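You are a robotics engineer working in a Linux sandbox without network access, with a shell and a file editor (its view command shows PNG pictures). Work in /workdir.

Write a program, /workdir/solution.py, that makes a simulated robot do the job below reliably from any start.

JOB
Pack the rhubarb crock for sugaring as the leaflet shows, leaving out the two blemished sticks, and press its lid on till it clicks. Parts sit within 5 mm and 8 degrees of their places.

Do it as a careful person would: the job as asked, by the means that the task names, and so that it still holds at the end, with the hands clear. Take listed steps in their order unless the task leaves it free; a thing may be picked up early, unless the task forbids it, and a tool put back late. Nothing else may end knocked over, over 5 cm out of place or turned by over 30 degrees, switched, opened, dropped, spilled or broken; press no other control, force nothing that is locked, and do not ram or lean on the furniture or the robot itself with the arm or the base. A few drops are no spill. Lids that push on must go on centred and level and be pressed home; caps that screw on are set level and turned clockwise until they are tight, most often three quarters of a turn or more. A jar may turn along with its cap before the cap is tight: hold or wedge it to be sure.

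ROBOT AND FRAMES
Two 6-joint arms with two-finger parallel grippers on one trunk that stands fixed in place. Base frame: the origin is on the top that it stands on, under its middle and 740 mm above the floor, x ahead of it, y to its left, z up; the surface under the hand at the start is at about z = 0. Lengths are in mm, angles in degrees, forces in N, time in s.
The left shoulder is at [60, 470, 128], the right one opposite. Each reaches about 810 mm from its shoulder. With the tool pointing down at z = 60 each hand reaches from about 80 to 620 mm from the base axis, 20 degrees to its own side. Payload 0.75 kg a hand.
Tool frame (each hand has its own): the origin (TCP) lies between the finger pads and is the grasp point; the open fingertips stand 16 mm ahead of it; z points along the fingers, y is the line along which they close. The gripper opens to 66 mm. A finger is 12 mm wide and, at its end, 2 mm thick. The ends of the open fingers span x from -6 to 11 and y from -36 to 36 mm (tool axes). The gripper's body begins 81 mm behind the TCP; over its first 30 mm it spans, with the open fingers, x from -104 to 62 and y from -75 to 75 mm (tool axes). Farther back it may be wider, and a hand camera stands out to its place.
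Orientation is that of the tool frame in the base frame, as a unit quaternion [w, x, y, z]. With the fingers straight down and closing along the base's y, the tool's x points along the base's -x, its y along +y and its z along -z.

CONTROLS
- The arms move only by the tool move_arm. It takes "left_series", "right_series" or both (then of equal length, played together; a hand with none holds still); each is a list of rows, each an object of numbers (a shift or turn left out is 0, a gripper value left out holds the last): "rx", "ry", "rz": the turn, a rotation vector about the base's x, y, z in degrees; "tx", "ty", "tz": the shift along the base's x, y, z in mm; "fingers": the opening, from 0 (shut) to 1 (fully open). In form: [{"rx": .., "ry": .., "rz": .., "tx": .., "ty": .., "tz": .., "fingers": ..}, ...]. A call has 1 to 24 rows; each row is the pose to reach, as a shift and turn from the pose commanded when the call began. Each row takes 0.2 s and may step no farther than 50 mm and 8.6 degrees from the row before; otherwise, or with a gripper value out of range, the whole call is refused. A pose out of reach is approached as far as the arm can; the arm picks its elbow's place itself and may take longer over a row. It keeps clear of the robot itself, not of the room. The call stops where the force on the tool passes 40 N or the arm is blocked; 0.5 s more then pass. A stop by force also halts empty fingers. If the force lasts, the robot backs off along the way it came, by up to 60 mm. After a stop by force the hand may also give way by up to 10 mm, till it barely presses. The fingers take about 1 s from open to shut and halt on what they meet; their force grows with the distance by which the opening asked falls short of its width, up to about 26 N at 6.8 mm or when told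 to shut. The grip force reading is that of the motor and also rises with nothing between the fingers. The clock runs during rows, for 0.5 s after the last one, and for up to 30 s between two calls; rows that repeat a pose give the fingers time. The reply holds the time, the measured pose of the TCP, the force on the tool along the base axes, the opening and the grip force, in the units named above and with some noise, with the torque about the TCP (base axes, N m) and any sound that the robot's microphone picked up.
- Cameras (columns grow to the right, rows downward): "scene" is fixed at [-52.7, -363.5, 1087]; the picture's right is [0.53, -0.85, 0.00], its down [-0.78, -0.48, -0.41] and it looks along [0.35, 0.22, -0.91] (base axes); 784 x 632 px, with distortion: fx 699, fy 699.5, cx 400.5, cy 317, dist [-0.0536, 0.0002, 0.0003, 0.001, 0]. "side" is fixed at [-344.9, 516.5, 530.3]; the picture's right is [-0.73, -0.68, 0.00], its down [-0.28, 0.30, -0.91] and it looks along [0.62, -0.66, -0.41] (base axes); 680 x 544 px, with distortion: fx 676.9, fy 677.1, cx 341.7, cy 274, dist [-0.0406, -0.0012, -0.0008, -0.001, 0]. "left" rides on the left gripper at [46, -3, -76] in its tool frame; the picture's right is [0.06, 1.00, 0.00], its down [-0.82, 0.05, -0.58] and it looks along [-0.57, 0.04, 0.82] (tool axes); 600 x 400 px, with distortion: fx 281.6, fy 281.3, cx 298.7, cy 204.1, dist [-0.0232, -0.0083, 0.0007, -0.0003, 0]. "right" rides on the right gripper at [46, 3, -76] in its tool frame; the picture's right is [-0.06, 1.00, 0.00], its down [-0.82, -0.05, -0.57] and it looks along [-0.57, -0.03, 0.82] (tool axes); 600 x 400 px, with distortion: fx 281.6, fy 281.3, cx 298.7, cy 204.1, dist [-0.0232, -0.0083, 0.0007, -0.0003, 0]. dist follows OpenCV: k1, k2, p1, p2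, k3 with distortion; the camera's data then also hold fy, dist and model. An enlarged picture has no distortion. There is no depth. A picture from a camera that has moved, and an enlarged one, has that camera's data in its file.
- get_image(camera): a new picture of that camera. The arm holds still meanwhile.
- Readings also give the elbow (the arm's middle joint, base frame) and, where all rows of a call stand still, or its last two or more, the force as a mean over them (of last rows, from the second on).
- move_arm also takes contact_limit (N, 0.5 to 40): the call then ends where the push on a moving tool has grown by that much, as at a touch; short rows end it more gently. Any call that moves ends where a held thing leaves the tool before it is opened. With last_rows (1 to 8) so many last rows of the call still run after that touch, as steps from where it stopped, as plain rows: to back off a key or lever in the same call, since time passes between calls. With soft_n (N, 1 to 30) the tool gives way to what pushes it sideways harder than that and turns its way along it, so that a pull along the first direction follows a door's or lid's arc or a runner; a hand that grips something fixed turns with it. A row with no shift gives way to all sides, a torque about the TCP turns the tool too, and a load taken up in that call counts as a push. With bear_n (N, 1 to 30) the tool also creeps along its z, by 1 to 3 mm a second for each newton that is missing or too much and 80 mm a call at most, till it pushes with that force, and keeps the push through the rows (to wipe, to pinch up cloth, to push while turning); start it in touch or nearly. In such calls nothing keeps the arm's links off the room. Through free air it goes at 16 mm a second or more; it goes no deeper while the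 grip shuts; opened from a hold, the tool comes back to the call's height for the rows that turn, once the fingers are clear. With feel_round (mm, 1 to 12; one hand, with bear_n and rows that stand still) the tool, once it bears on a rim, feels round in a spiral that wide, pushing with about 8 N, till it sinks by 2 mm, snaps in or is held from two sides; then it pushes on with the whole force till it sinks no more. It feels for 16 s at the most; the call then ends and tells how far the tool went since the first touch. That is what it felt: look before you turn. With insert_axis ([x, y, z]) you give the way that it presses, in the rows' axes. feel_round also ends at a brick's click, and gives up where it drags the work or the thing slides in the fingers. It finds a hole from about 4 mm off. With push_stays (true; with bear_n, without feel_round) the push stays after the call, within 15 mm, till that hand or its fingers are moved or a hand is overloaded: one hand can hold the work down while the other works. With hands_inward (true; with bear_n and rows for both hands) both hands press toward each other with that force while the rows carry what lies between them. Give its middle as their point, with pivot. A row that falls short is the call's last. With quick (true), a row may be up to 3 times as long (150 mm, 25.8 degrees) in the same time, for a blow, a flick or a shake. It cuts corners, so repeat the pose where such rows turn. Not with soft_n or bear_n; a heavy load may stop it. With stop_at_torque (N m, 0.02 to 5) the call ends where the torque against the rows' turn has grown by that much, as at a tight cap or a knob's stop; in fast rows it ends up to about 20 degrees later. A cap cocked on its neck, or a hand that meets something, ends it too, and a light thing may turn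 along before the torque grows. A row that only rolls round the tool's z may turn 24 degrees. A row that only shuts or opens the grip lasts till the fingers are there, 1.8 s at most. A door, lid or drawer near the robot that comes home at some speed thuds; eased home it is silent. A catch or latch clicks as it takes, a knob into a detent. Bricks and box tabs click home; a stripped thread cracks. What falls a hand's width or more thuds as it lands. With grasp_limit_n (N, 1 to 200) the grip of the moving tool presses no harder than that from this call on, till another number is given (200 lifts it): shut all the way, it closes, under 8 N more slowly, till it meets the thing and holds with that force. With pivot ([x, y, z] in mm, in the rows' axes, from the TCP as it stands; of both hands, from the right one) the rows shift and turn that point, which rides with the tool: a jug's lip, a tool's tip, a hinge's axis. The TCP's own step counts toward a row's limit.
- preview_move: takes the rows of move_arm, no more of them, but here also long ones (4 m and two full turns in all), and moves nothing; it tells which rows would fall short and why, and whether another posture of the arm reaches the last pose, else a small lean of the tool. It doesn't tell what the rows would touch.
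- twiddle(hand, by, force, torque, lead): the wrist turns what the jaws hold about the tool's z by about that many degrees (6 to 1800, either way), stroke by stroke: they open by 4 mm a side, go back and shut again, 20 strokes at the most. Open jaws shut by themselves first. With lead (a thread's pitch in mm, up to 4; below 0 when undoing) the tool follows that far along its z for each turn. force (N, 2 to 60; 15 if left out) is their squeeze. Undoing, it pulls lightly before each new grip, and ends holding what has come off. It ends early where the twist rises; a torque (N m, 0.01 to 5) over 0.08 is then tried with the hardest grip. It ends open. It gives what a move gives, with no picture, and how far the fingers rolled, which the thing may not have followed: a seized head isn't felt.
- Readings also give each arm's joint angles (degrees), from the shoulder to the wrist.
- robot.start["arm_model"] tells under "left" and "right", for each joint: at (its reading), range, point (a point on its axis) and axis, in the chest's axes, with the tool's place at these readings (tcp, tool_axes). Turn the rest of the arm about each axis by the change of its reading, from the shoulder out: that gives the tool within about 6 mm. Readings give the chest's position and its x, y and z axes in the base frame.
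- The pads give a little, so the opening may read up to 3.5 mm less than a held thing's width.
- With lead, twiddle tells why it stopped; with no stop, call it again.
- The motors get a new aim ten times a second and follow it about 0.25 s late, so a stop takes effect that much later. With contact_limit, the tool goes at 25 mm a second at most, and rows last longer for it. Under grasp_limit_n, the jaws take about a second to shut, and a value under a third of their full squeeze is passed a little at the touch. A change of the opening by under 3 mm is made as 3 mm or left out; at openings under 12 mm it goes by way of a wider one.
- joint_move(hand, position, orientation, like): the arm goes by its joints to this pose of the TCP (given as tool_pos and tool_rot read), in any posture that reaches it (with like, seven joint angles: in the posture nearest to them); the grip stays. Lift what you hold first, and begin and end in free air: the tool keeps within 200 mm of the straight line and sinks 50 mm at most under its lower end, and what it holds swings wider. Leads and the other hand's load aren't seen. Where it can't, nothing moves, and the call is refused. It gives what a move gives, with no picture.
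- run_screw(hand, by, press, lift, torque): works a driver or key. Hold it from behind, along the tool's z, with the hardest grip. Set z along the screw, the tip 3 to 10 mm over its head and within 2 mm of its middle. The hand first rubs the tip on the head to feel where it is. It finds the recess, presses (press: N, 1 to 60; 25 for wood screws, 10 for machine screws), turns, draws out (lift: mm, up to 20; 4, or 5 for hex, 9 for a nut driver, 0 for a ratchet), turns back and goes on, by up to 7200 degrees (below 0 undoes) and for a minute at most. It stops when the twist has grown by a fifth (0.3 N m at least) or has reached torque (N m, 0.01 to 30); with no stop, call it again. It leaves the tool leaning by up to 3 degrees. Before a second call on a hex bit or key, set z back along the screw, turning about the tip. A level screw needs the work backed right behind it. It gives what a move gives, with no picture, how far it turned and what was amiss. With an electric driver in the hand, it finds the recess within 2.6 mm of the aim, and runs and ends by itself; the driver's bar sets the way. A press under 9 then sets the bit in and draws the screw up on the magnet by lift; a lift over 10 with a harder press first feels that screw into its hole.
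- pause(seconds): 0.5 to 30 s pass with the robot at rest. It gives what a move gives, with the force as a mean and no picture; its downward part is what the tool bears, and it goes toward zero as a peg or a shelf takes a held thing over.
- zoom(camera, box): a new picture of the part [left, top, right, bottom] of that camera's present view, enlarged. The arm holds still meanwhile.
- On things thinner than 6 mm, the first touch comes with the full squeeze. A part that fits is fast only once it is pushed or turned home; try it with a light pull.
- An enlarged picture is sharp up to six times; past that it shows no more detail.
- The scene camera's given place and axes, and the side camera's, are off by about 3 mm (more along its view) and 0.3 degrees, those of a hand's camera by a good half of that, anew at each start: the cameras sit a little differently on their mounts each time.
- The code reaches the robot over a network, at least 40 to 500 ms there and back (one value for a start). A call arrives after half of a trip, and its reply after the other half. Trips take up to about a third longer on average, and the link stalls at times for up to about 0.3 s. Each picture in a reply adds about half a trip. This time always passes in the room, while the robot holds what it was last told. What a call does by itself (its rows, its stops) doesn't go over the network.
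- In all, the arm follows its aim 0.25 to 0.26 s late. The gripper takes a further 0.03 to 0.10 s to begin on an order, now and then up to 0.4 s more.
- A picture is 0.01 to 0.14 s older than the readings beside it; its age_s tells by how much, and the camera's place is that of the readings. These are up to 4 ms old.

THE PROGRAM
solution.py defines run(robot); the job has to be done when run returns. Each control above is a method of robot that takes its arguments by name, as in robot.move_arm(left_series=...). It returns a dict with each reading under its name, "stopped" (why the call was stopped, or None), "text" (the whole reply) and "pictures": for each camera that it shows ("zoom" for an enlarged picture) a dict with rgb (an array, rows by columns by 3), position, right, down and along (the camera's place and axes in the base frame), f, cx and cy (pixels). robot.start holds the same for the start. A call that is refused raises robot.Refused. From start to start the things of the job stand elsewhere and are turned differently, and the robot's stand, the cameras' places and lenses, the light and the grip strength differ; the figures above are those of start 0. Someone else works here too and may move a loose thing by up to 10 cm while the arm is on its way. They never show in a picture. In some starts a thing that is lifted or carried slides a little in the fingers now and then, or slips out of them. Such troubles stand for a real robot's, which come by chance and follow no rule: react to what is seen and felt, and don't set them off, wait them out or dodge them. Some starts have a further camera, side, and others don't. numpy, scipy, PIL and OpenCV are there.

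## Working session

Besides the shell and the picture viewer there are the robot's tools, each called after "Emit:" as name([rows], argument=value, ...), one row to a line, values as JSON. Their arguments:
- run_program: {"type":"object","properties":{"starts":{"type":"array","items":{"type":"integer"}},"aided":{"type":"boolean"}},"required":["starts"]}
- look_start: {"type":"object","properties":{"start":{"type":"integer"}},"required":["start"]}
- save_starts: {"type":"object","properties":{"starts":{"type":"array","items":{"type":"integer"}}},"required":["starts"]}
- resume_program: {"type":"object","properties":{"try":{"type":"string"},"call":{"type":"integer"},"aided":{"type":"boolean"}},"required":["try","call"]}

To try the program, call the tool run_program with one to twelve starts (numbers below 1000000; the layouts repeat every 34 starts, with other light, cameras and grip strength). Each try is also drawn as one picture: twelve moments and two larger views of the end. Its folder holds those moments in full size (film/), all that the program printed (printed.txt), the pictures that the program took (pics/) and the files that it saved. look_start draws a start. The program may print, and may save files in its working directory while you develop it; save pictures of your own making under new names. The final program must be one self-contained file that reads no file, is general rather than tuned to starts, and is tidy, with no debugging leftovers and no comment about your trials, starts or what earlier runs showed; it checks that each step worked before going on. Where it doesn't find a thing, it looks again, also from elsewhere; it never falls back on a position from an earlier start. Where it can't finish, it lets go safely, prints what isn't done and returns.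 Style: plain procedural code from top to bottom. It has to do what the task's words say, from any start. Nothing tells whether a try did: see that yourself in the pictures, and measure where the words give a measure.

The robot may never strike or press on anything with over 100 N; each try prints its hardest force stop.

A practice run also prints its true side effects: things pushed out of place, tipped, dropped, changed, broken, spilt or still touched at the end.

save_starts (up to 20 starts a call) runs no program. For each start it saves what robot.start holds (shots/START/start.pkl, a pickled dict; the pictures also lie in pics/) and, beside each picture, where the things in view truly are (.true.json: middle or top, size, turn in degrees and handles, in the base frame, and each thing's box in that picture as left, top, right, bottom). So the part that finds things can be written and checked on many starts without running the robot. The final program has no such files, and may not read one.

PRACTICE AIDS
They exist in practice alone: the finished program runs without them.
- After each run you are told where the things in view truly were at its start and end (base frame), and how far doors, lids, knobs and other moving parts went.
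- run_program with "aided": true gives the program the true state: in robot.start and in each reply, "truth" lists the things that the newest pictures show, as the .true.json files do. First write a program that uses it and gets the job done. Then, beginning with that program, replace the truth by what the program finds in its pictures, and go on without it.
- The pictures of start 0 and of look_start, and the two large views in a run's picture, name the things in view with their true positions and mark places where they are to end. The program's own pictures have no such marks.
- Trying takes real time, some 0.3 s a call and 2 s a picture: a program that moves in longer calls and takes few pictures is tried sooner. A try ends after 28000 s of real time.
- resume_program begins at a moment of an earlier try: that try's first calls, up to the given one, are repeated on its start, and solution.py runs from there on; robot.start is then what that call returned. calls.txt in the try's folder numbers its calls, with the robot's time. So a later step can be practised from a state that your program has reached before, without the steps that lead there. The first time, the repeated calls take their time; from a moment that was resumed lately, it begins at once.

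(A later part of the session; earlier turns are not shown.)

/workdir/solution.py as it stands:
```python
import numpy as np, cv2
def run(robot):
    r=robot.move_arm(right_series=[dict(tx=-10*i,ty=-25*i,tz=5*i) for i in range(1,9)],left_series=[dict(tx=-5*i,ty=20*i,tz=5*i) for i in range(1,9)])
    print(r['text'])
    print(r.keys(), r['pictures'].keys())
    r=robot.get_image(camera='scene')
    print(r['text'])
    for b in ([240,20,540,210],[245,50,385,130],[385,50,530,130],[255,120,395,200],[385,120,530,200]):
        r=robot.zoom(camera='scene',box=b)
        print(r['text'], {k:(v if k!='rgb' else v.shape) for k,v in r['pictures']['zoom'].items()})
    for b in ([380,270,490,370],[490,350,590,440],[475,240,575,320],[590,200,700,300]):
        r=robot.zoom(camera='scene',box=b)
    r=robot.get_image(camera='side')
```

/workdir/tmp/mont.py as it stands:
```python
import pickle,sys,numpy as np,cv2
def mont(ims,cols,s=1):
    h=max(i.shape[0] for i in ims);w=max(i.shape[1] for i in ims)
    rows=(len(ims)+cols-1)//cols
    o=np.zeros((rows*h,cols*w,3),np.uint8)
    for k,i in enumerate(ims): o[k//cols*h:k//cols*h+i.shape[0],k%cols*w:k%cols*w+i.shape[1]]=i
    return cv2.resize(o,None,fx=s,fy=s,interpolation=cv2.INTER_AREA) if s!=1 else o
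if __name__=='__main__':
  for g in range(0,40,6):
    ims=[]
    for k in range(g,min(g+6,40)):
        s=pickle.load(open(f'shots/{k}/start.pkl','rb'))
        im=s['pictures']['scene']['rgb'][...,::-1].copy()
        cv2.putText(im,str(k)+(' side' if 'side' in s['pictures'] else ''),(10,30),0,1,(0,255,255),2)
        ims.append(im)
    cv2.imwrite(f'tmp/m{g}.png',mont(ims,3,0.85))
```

Emit:
run_program(starts=[2], aided=true)

```text
start 2: the program ran to its end; ended at 10 s after 12 calls; force stops 0; side effects: none; picture: runs/003_start2/film.png
truly, at the start (base frame, mm): glass crock middle [278.0, -151.0, 28.0], turned -77.0 degrees; drain grid middle [150.0, -316.0, 35.0], turned 78.0 degrees; sound rhubarb stick middle [165.0, 254.0, 14.0], turned 162.0 degrees; sound rhubarb stick middle [266.0, -13.0, 17.0], turned -2.0 degrees; sound rhubarb stick middle [147.0, 76.0, 13.0], turned 171.0 degrees; sound rhubarb stick middle [504.0, 251.0, 9.0], turned -88.0 degrees; sound rhubarb stick middle [360.0, 261.0, 16.0], turned -36.0 degrees; sound rhubarb stick middle [366.0, 165.0, 17.0], turned 11.0 degrees; sound rhubarb stick middle [373.0, 112.0, 17.0], turned 7.0 degrees; sound rhubarb stick middle [433.0, -101.0, 9.0], turned 16.0 degrees; crock weight middle [350.0, -317.0, 11.0], turned -92.0 degrees; crock lid middle [372.0, -524.0, 29.0], turned -35.0 degrees; blemished rhubarb stick middle [381.0, 58.0, 17.0], turned 7.0 degrees; rhubarb board middle [311.0, 103.0, 4.0], turned -82.0 degrees; blemished rhubarb stick middle [241.0, 148.0, 17.0], turned 6.0 degrees; rhubarb crock leaflet middle [614.0, -101.0, 133.0], turned -93.0 degrees
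truly, at the end (base frame, mm): glass crock middle [278.0, -151.0, 28.0], turned -77.0 degrees; drain grid middle [150.0, -316.0, 35.0], turned 78.0 degrees; sound rhubarb stick middle [165.0, 254.0, 14.0], turned 162.0 degrees; sound rhubarb stick middle [266.0, -13.0, 17.0], turned -2.0 degrees; sound rhubarb stick middle [147.0, 76.0, 13.0], turned 171.0 degrees; sound rhubarb stick middle [504.0, 251.0, 9.0], turned -88.0 degrees; sound rhubarb stick middle [360.0, 261.0, 16.0], turned -36.0 degrees; sound rhubarb stick middle [366.0, 165.0, 17.0], turned 11.0 degrees; sound rhubarb stick middle [373.0, 112.0, 17.0], turned 7.0 degrees; sound rhubarb stick middle [433.0, -101.0, 9.0], turned 16.0 degrees; crock weight middle [350.0, -317.0, 11.0], turned -92.0 degrees; crock lid middle [372.0, -524.0, 29.0], turned -35.0 degrees; blemished rhubarb stick middle [241.0, 148.0, 17.0], turned 6.0 degrees; screw band middle [320.0, 350.0, 10.0], turned -90.0 degrees; screw band middle [237.0, 350.0, 10.0], turned -90.0 degrees; rhubarb board middle [311.0, 103.0, 4.0], turned -82.0 degrees
: [292.2, -392.7, 267.1]
right_tool_rot: [-0.004, -0.003, 1.0, -0.001]
right_force: [5.3, 2.2, 3.1]
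right_ft_torque: [0.07, -0.21, -0.02]
right_width: 66.1
right_grasp_force: 0.1
right_joint angles: [18.4, -20.9, 0.0, 103.8, 0.0, 97.6, 18.0]
right_elbow: [10.9, -486.0, 430.0]
left joints allow a turn about the tool's z of: [210.0, -130.0]
right joints allow a turn about the tool's z of: [150.0, -190.0]
chest position: [-0.1, -0.0, 127.9]
chest axes: [[1.0, 0.0, 0.0], [0.0, 1.0, 0.0], [0.0, 0.0, 1.0]]
dict_keys(['stopped', 'text', 'time_s', 'left_tool_pos', 'left_tool_rot', 'left_force', 'left_ft_torque', 'left_width', 'left_grasp_force', 'left_joint angles', 'left_elbow', 'right_tool_pos', 'right_tool_rot', 'right_force', 'right_ft_torque', 'right_width', 'right_grasp_force', 'right_joint angles', 'right_elbow', "left joints allow a turn about the tool's z of", "right joints allow a turn about the tool's z of", 'chest position', 'chest axes', 'truth', 'pictures']) dict_keys([])
taken
2.58 times; it has an f, cx and cy of its own {'position': array([  53.4,  -68.5, 1145.8]), 'right': array([-0.077, -0.997,  0.   ]), 'down': array([-0.9747,  0.0753, -0.2106]), 'along': array([ 0.2099, -0.0162, -0.9776]), 'f': 1734.1, 'cx': 420.1, 'cy': 844.1, 'age_s': 0.055, 'rgb': (636, 784, 3)}
5.52 times; it has an f, cx and cy of its own {'position': array([  53.4,  -68.5, 1145.8]), 'right': array([-0.077, -0.997,  0.   ]), 'down': array([-0.9747,  0.0753, -0.2106]), 'along': array([ 0.2099, -0.0162, -0.9776]), 'f': 3716.5, 'cx': 870.3, 'cy': 1582.4, 'age_s': 0.046, 'rgb': (636, 784, 3)}
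5.35 times; it has an f, cx and cy of its own {'position': array([  53.4,  -68.5, 1145.8]), 'right': array([-0.077, -0.997,  0.   ]), 'down': array([-0.9747,  0.0753, -0.2106]), 'along': array([ 0.2099, -0.0162, -0.9776]), 'f': 3601.7, 'cx': 84.0, 'cy': 1542.2, 'age_s': 0.026, 'rgb': (636, 784, 3)}
5.55 times; it has an f, cx and cy of its own {'position': array([  53.4,  -68.5, 1145.8]), 'right': array([-0.077, -0.997,  0.   ]), 'down': array([-0.9747,  0.0753, -0.2106]), 'along': array([ 0.2099, -0.0162, -0.9776]), 'f': 3736.8, 'cx': 814.7, 'cy': 1194.0, 'age_s': 0.03, 'rgb': (636, 784, 3)}
5.37 times; it has an f, cx and cy of its own {'position': array([  53.4,  -68.5, 1145.8]), 'right': array([-0.077, -0.997,  0.   ]), 'down': array([-0.9747,  0.0753, -0.2106]), 'along': array([ 0.2099, -0.0162, -0.9776]), 'f': 3616.4, 'cx': 83.9, 'cy': 1165.1, 'age_s': 0.044, 'rgb': (636, 784, 3)}
```

```bash
cd /workdir; ls -R runs/003_start2; cat runs/003_start2/calls.txt; cd runs/003_start2/pics; python3 -c "
import sys,glob,cv2
sys.path.insert(0,'/workdir/tmp')
from mont import mont
f=sorted(glob.glob('*zoom*.png'));print(f)
cv2.imwrite('/workdir/tmp/a.png',mont([cv2.imread(x) for x in f[1:5]],2))
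cv2.imwrite('/workdir/tmp/b.png',mont([cv2.imread(x) for x in f[5:9]],2))
"
```

```text
runs/003_start2:
calls.txt
film
film.png
pics
printed.txt
solution.py

runs/003_start2/film:
00_0s.png
01_0s.png
02_3s.png
03_3s.png
04_3s.png
05_3s.png
06_8s.png
07_8s.png
08_8s.png
09_8s.png
10_10s.png
11_10s.png

runs/003_start2/pics:
000_left.json
000_left.png
000_right.json
000_right.png
000_scene.json
000_scene.png
000_side.json
000_side.png
002_scene.json
002_scene.png
003_zoom.json
003_zoom.png
004_zoom.json
004_zoom.png
005_zoom.json
005_zoom.png
006_zoom.json
006_zoom.png
007_zoom.json
007_zoom.png
008_zoom.json
008_zoom.png
009_zoom.json
009_zoom.png
010_zoom.json
010_zoom.png
012_zoom.json
012_zoom.png
013_side.json
013_side.png
1 2.4 s move_arm
2 2.8 s get_image
3 3.5 s zoom
4 4.2 s zoom
5 4.9 s zoom
6 5.5 s zoom
7 6.2 s zoom
8 6.9 s zoom
9 7.6 s zoom
10 8.3 s zoom
11 8.9 s zoom
12 9.6 s get_image
['003_zoom.png', '004_zoom.png', '005_zoom.png', '006_zoom.png', '007_zoom.png', '008_zoom.png', '009_zoom.png', '010_zoom.png', '012_zoom.png']
```

View /workdir/tmp/a.png

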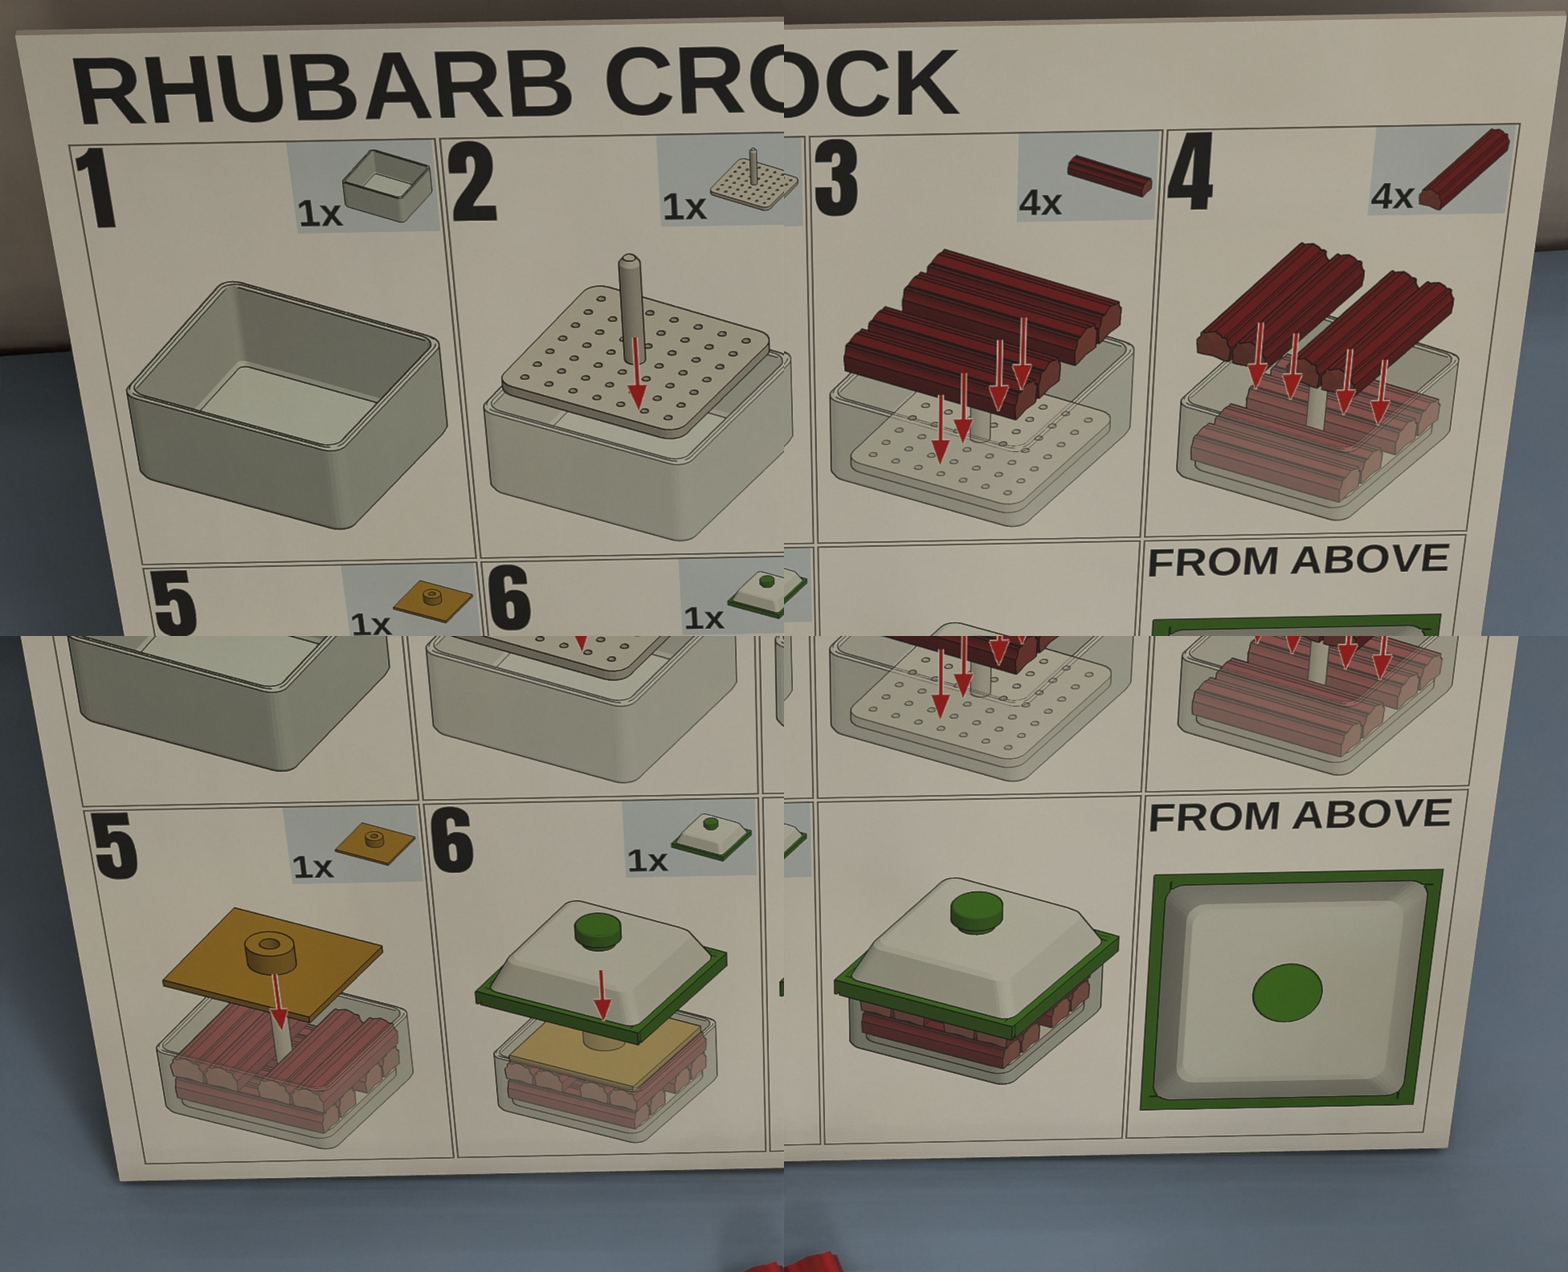

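View /workdir/tmp/b.png

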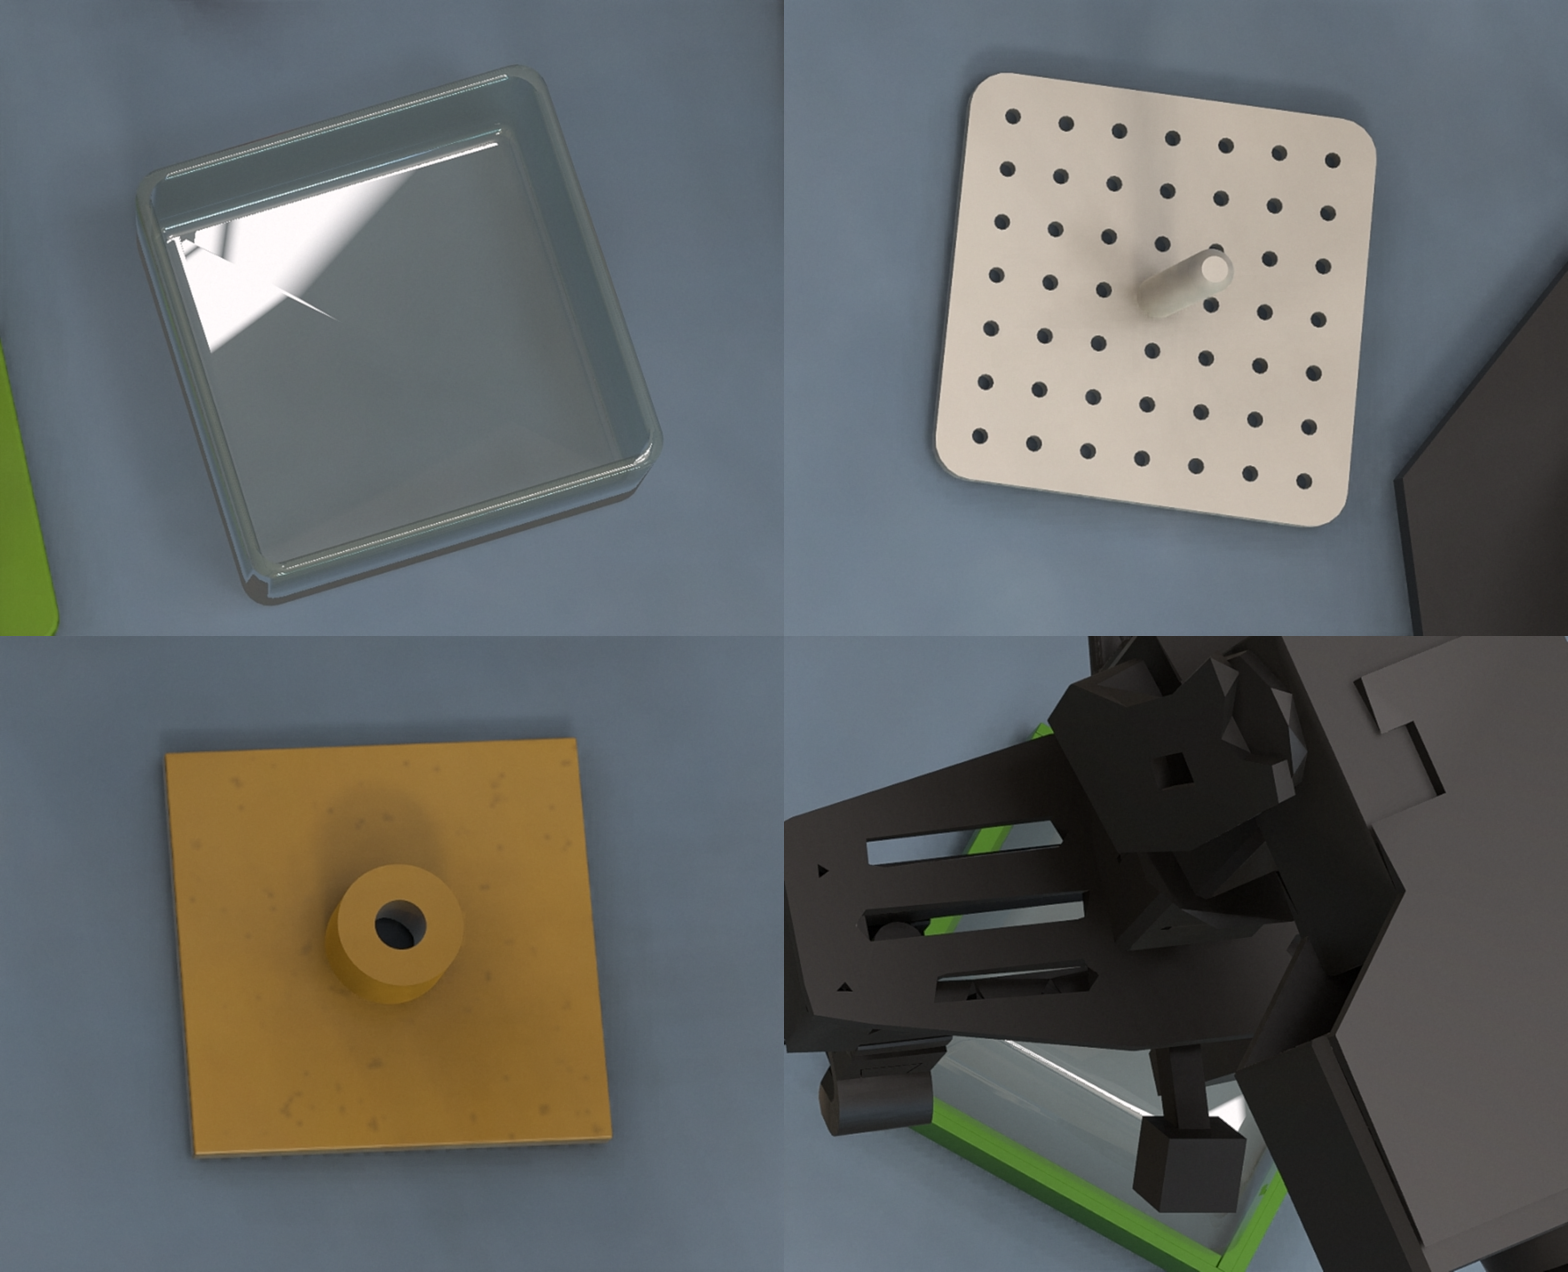

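View /workdir/runs/003_start2/film.png

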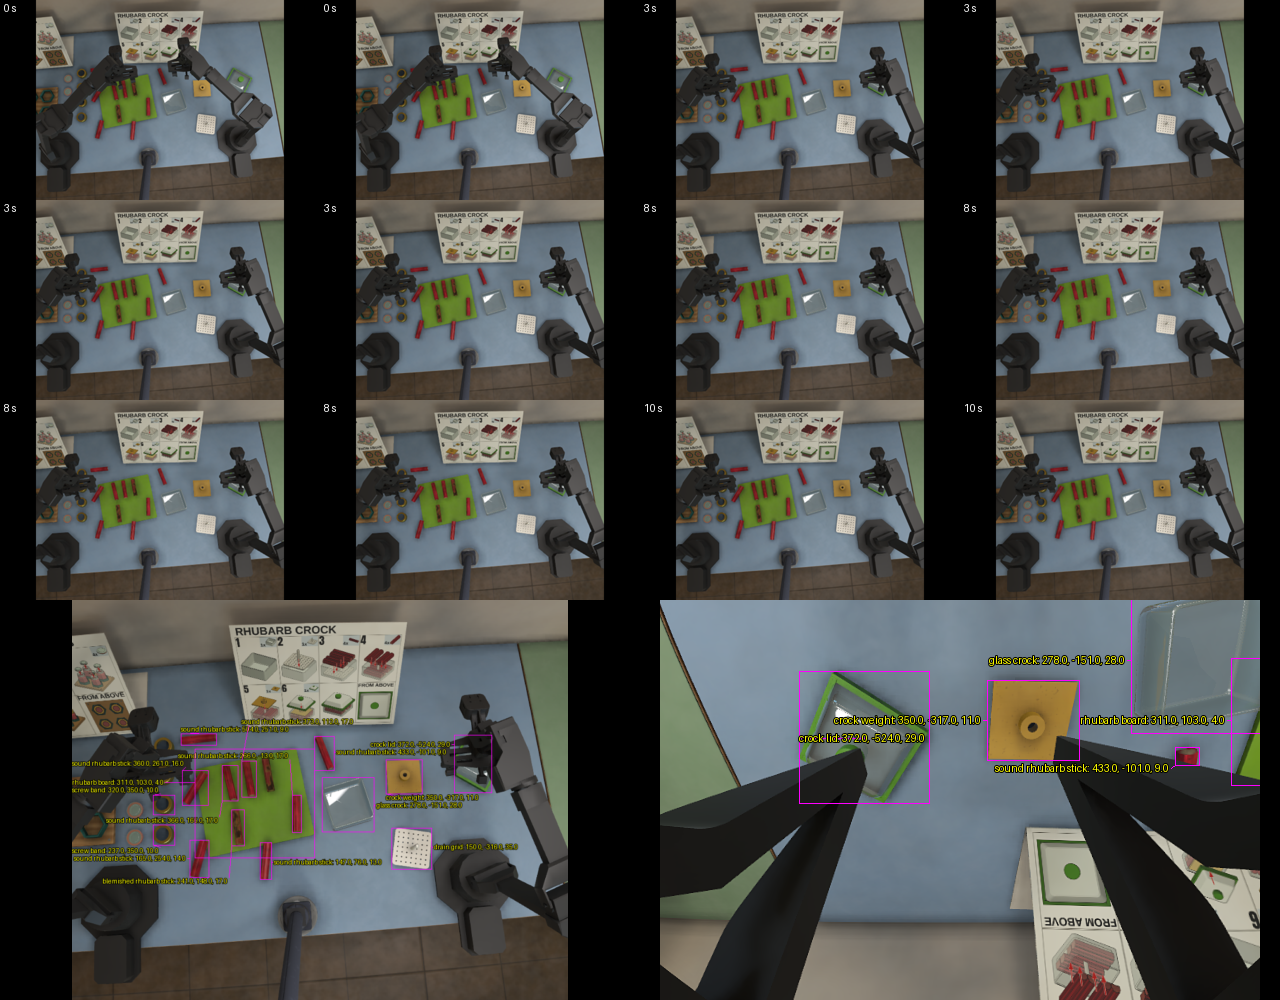

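```bash
cd /workdir; cat > tmp/base0.py <<'E'
import numpy as np, cv2, pickle, os, time
from scipy.spatial.transform import Rotation as Rot
LOG=[]
class S: pass
def rot(q): return Rot.from_quat([q[1],q[2],q[3],q[0]]).as_matrix()
def pose(h): return np.array(S.r[h+'_tool_pos'],float), rot(S.r[h+'_tool_rot'])
def down(yaw): return Rot.from_euler('z',yaw,degrees=True).as_matrix()@np.diag([-1.,1,-1])
def keep(r,tag):
    if 'left_tool_pos' in r: S.r=r
    LOG.append((tag,{k:v for k,v in r.items() if k!='pictures'}))
    return r
def go(h,p,R,fingers=None,step=30,hold=0,**kw):
    p0,R0=pose(h); d=np.array(p)-p0; rv=Rot.from_matrix(R@R0.T).as_rotvec(degrees=True)
    n=int(max(1,np.ceil(np.linalg.norm(d)/step),np.ceil(np.linalg.norm(rv)/8)))
    rows=[]
    for i in list(range(1,n+1))+[n]*hold:
        f=i/n
        row=dict(zip(['tx','ty','tz','rx','ry','rz'],[float(x) for x in np.r_[d*f,rv*f]]))
        if fingers is not None: row['fingers']=fingers
        rows.append(row)
    r=keep(S.robot.move_arm(**{h+'_series':rows},**kw),'go')
    p1,R1=pose(h)
    print(h,'go',np.round(p,1),'err',np.round(p1-p,1),np.round(Rot.from_matrix(R1@R.T).as_rotvec(degrees=True),2),r['stopped'],r[h+'_force'],r[h+'_width'],r[h+'_grasp_force'])
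    return r
def proj(c,P):
    P=np.atleast_2d(P)-c['position']; z=P@c['along']
    return np.c_[c['cx']+c['f']*(P@c['right'])/z,c['cy']+c['f']*(P@c['down'])/z]
def pic(cam,box=None,tag=''):
    if box is None: p=S.robot.get_image(camera=cam)['pictures'][cam]
    else: p=S.robot.zoom(camera=cam,box=[int(b) for b in box])['pictures']['zoom']
    q=dict(p); q['rgb']=cv2.imencode('.jpg',p['rgb'],[1,97])[1]; q['cam']=cam; q['box']=box; q['tag']=tag
    LOG.append(('pic',q))
    return p
def zoom_at(cam,P,rad,tag=''):
    c=S.robot.start['pictures'][cam]; u=proj(c,P)[0]; r=c['f']*rad/np.linalg.norm(P-c['position'])
    return pic(cam,[u[0]-r,u[1]-r*.8,u[0]+r,u[1]+r*.8],tag)
def truth(n): return [t for t in S.robot.start['truth'] if t['name']==n]
def begin(robot):
    S.robot=robot; keep(robot.start,'start')
def end(): pickle.dump(LOG,open('log.pkl','wb'))
E
cat tmp/base0.py - > solution.py <<'E'
def run(robot):
    begin(robot)
    print(os.getcwd(), os.listdir('.'), os.path.exists('/workdir/tmp/base0.py'))
    print(str(robot.start['truth'])[:300])
    g=np.array(truth('drain grid')[0]['centre']); lid=np.array(truth('crock lid')[0]['centre']); w=np.array(truth('crock weight')[0]['centre']); c=np.array(truth('glass crock')[0]['centre'])
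    for P in (g,lid,w,c): zoom_at('side',P,90)
    for t in truth('sound rhubarb stick')[:2]: zoom_at('side',np.array(t['centre']),60)
    sd=robot.start['pictures']['side']
    P=np.array([230.,-50,130]); v=P-sd['position']; yaw=np.degrees(np.arctan2(v[1],v[0]))
    go('left',[300,300,250],down(0))
    for y in (yaw,yaw+90):
        go('right',P,down(y),fingers=21/66,hold=4)
        go('right',P,down(y))
        zoom_at('side',P+[0,0,50],120)
        pic('right')
    go('right',g+[0,0,120],down(0),fingers=1)
    go('right',g+[0,0,120],down(0))
    go('right',g+[0,0,120],down(0))
    pic('right')
    print(robot.preview_move(right_series=[dict(tx=300,ty=400,tz=-100)])['text'])
    print(S.r['text'])
    end()
E
```

```text
(no output)
```

Emit:
run_program(starts=[2], aided=true)

```text
start 2: the program ran to its end; ended at 27 s after 20 calls; force stops 0; side effects: none; picture: runs/004_start2/film.png
truly, at the start (base frame, mm): glass crock middle [278.0, -151.0, 28.0], turned -77.0 degrees; drain grid middle [150.0, -316.0, 35.0], turned 78.0 degrees; sound rhubarb stick middle [165.0, 254.0, 14.0], turned 162.0 degrees; sound rhubarb stick middle [266.0, -13.0, 17.0], turned -2.0 degrees; sound rhubarb stick middle [147.0, 76.0, 13.0], turned 171.0 degrees; sound rhubarb stick middle [504.0, 251.0, 9.0], turned -88.0 degrees; sound rhubarb stick middle [360.0, 261.0, 16.0], turned -36.0 degrees; sound rhubarb stick middle [366.0, 165.0, 17.0], turned 11.0 degrees; sound rhubarb stick middle [373.0, 112.0, 17.0], turned 7.0 degrees; sound rhubarb stick middle [433.0, -101.0, 9.0], turned 16.0 degrees; crock weight middle [350.0, -317.0, 11.0], turned -92.0 degrees; crock lid middle [372.0, -524.0, 29.0], turned -35.0 degrees; blemished rhubarb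 stick middle [381.0, 58.0, 17.0], turned 7.0 degrees; rhubarb board middle [311.0, 103.0, 4.0], turned -82.0 degrees; blemished rhubarb stick middle [241.0, 148.0, 17.0], turned 6.0 degrees; rhubarb crock leaflet middle [614.0, -101.0, 133.0], turned -93.0 degrees
truly, at the end (base frame, mm): glass crock middle [278.0, -151.0, 28.0], turned -77.0 degrees; drain grid middle [150.0, -316.0, 35.0], turned 78.0 degrees; sound rhubarb stick middle [165.0, 254.0, 14.0], turned 162.0 degrees; sound rhubarb stick middle [266.0, -13.0, 17.0], turned -2.0 degrees; sound rhubarb stick middle [147.0, 76.0, 13.0], turned 171.0 degrees; sound rhubarb stick middle [504.0, 251.0, 9.0], turned -88.0 degrees; sound rhubarb stick middle [360.0, 261.0, 16.0], turned -36.0 degrees; sound rhubarb stick middle [366.0, 165.0, 17.0], turned 11.0 degrees; sound rhubarb stick middle [373.0, 112.0, 17.0], turned 7.0 degrees; sound rhubarb stick middle [433.0, -101.0, 9.0], turned 16.0 degrees; crock weight middle [350.0, -317.0, 11.0], turned -92.0 degrees; crock lid middle [372.0, -524.0, 29.0], turned -35.0 degrees; screw band middle [320.0, 350.0, 10.0], turned -90.0 degrees; screw band middle [237.0, 350.0, 10.0], turned -90.0 degrees; screw band middle [403.0, 350.0, 10.0], turned -90.0 degrees; glass jar lid middle [311.0, 430.0, 8.0], turned -90.0 degrees
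/workdir/runs/004_start2 ['.link', 'solution.py', 'printed.txt', 'pics'] True
[{'name': 'glass crock', 'centre': [278.0, -151.0, 28.0], 'size': [113.0, 113.0, 56.0], 'yaw': -77.0, 'tilt': 0, 'foot_top_z': [0.0, 56.0]}, {'name': 'drain grid', 'centre': [150.0, -316.0, 35.0], 'size': [99.0, 99.0, 70.0], 'yaw': 78.0, 'tilt': 0, 'foot_top_z': [0.0, 70.0]}, {'name': 'sound rhubarb
left go [300 300 250] err [ 0.6 -1.3  4. ] [0.11 0.34 0.  ] None [7.0, -5.3, 4.8] 66.1 0.1
right go [230. -50. 130.] err [-2.4 -4.9  0.5] [-2.03  0.1   0.29] None [-3.2, -7.7, -1.1] 21.0 0.1
right go [230. -50. 130.] err [-0.3  1.8  0.6] [-0.12 -0.4  -0.19] None [-0.4, -1.2, 1.2] 21.0 0.0
right go [230. -50. 130.] err [1.5 1.  0.1] [-0.65  1.67 -0.43] None [-2.5, -4.5, 0.9] 21.0 0.1
right go [230. -50. 130.] err [ 0.5  1.  -6.3] [-0.88  0.43  0.03] None [3.6, 10.6, 1.1] 21.0 0.1
right go [ 150. -316.  155.] err [ 0.2  2.8 11. ] [ 1.38 -0.34  0.11] None [2.0, 3.8, 1.4] 65.8 0.1
right go [ 150. -316.  155.] err [ 0.  -3.   2.1] [0.23 0.   0.23] None [0.8, -0.6, 3.1] 65.8 0.0
right go [ 150. -316.  155.] err [-0.3  0.1 -0.4] [0.23 0.   0.11] None [1.2, 0.0, 4.1] 65.8 0.2
right hand would fall short: row 1 (row 1: the arm is stretched; short by 90.0 mm and 0.0 degrees; no clear posture reaches the last pose from here)
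time_s: 25.2
left_tool_pos: [299.9, 299.9, 253.8]
left_tool_rot: [-0.002, -0.001, 1.0, -0.001]
left_force: [3.0, -1.8, 1.5]
left_ft_torque: [0.08, 0.0, -0.01]
left_width: 66.1
left_grasp_force: 0.1
left_joint angles: [35.2, -12.2, 0.0, 98.4, 0.3, 93.9, 35.2]
left_elbow: [56.0, 472.9, 433.9]
right_tool_pos: [149.7, -315.9, 154.6]
right_tool_rot: [0.0, -0.001, 1.0, 0.002]
right_force: [1.2, 0.0, 4.1]
right_ft_torque: [-0.12, 0.16, -0.03]
right_width: 65.8
right_grasp_force: 0.2
right_joint angles: [59.6, -33.7, 0.0, 134.5, 0.1, 79.0, 59.4]
right_elbow: [1.0, -571.0, 411.0]
right joints allow a turn about the tool's z of: [110.0, -230.0]
chest position: [-0.1, -0.0, 127.9]
chest axes: [[1.0, 0.0, 0.0], [0.0, 1.0, 0.0], [0.0, 0.0, 1.0]]
```

```bash
cd /workdir; cat > tmp/mm.py <<'E'
import sys,glob,cv2
sys.path.insert(0,'/workdir/tmp')
from mont import mont
# usage: mm.py out cols scale files...
out,cols,s=sys.argv[1],int(sys.argv[2]),float(sys.argv[3])
ims=[]
for f in sys.argv[4:]:
    i=cv2.imread(f); cv2.putText(i,f.split('/')[-1][:-4],(5,22),0,0.8,(0,255,255),2); ims.append(i)
cv2.imwrite(out,mont(ims,cols,s))
E
cd runs/004_start2/pics; ls *.png; python3 /workdir/tmp/mm.py /workdir/tmp/a.png 3 1 $(ls *zoom*.png | head -6);  python3 /workdir/tmp/mm.py /workdir/tmp/b.png 2 1 $(ls *zoom*.png | tail -2) $(ls *right.png | tail -2)
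```

```text
000_left.png
000_right.png
000_scene.png
000_side.png
001_zoom.png
002_zoom.png
003_zoom.png
004_zoom.png
005_zoom.png
006_zoom.png
012_zoom.png
013_right.png
017_zoom.png
018_right.png
023_right.png
```

View /workdir/tmp/a.png

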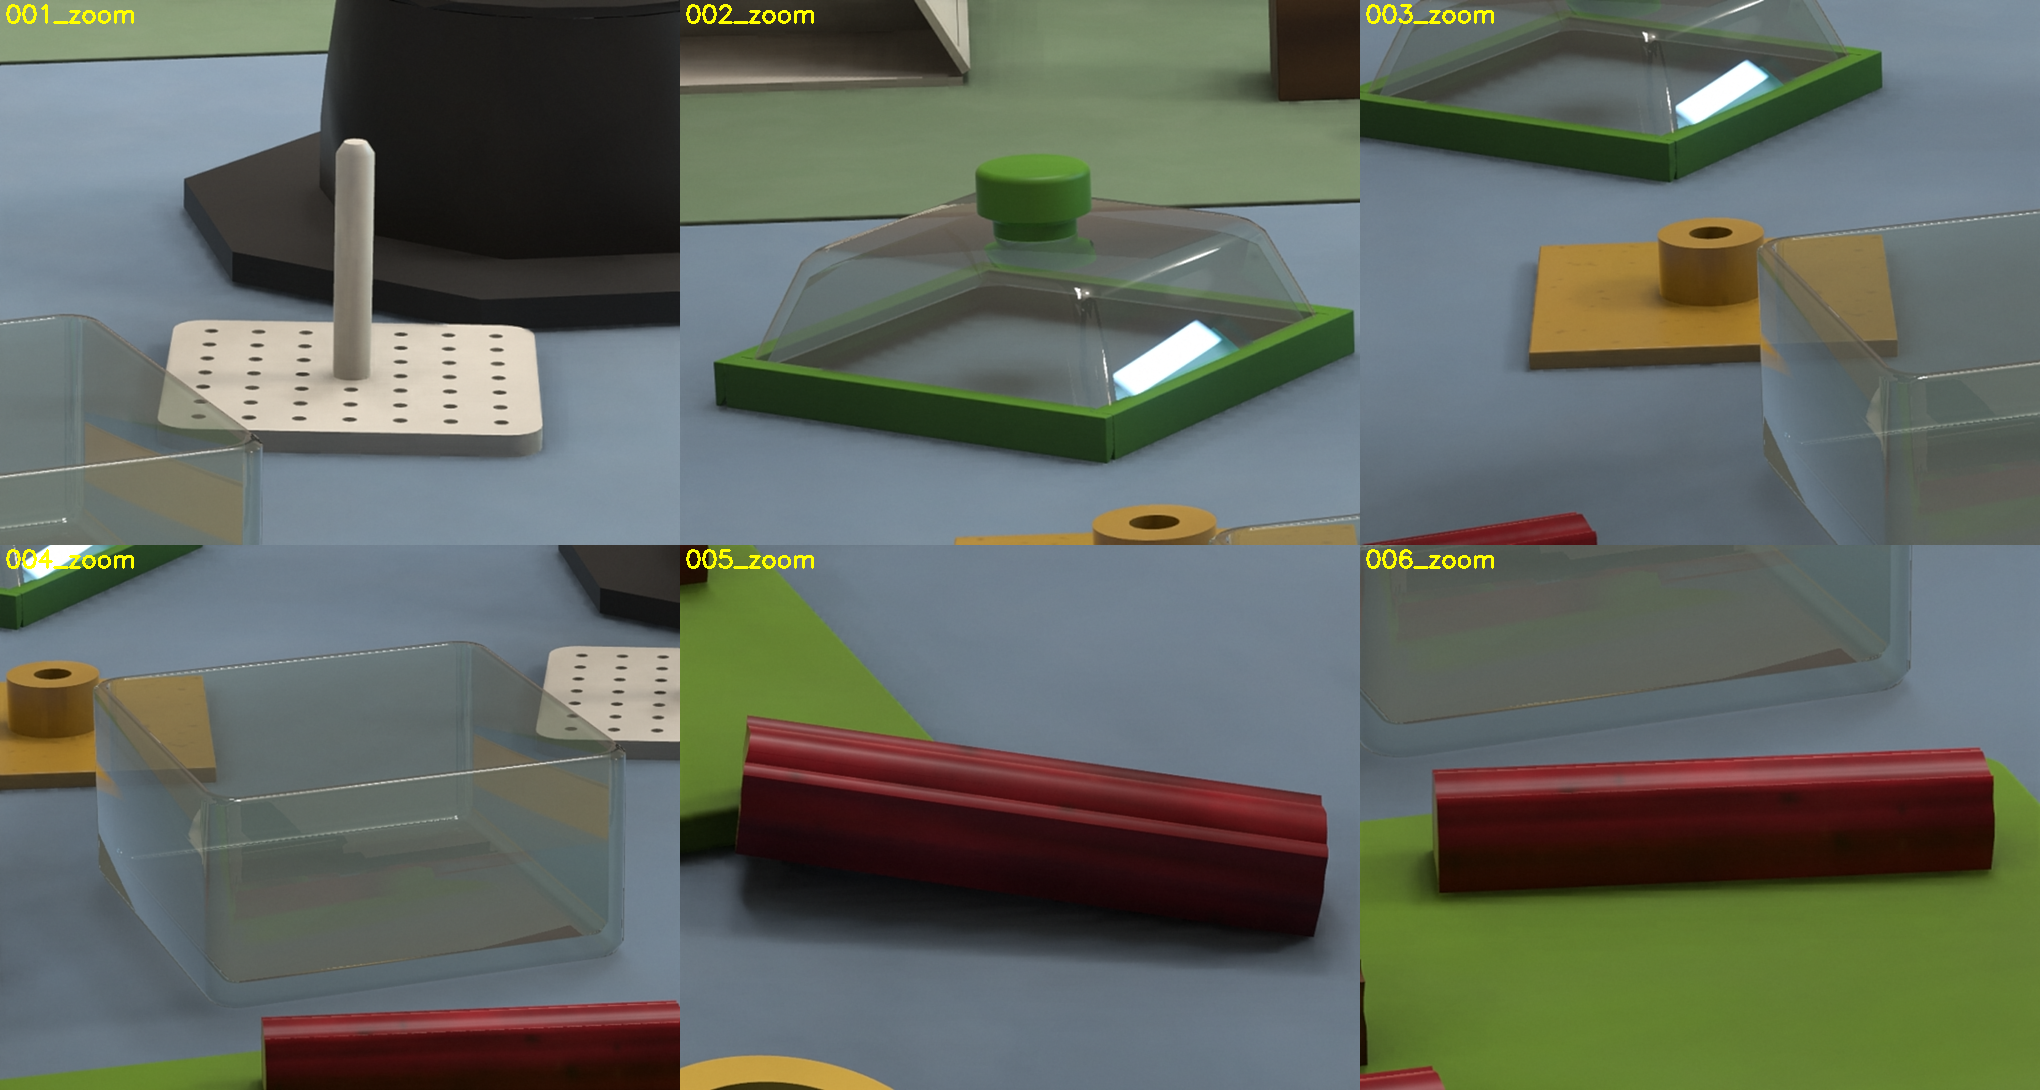

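View /workdir/tmp/b.png

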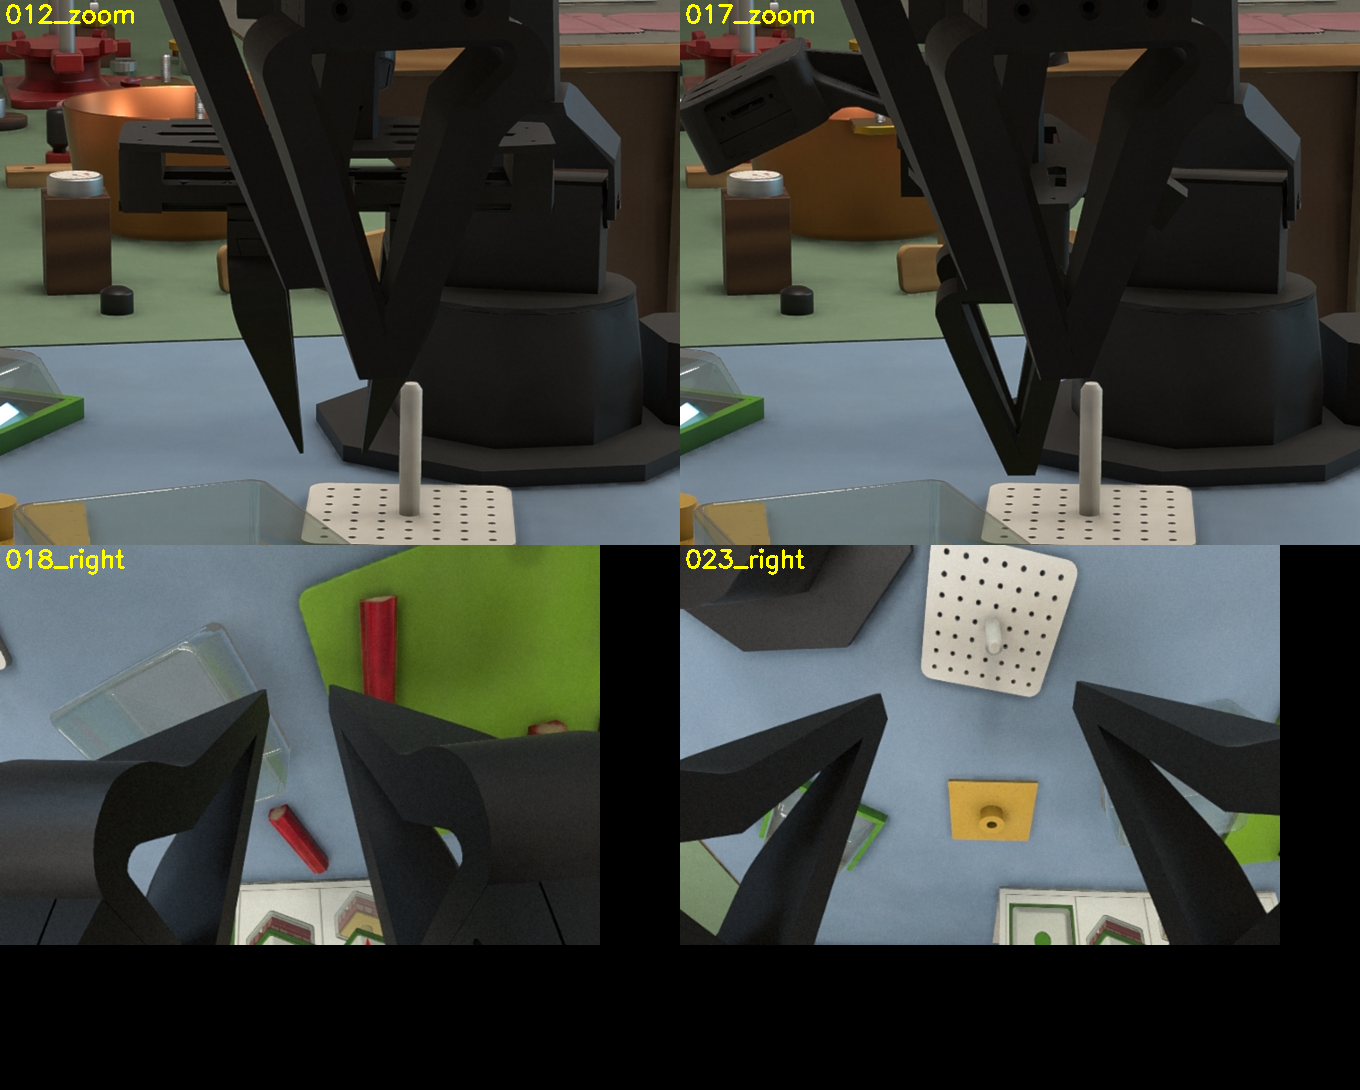

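```bash
cd /workdir; cat tmp/base0.py - > solution.py <<'E'
def run(robot):
    begin(robot)
    g=np.array(truth('drain grid')[0]['centre']); g[2]=6
    go('left',[300,400,300],down(0))
    go('right',[400,-500,300],down(0))
    zoom_at('scene',g,85,'grid'); zoom_at('side',g,85,'grid')
    rng=np.random.default_rng(1)
    sh=np.array([60,-470.])
    k=0
    yaws=np.r_[np.linspace(0,130,8),np.linspace(130,-170,20),np.linspace(-170,0,8)]
    for yaw in yaws:
        for tries in range(200):
            z=rng.uniform(110,260); R=Rot.from_rotvec(np.r_[rng.normal(0,6,2),0],degrees=True).as_matrix()@down(yaw)
            p=np.r_[g[:2]+rng.uniform(-260,260,2),z]
            cam=p+R@[46,3,-76]; v=R.T@(g-cam); a=np.degrees(np.arctan2(-v[0],v[2])); b=v[1]/np.linalg.norm(v)
            if not(12<a<48 and abs(b)<.1): continue
            if not 230<np.linalg.norm(p[:2]-sh)<540 or p[0]>420 or np.linalg.norm(p[:2])<170 or p[0]<80: continue
            break
        else: continue
        go('right',p,R)
        c=pic('right',None,'full')
        u=proj(c,g)[0]; r=c['f']*95/np.linalg.norm(g-c['position'])
        pic('right',[max(0,u[0]-1.5*r),max(0,u[1]-r),min(600,u[0]+1.5*r),min(400,u[1]+r)],'cal')
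    end()
E
```

```text
(no output)
```

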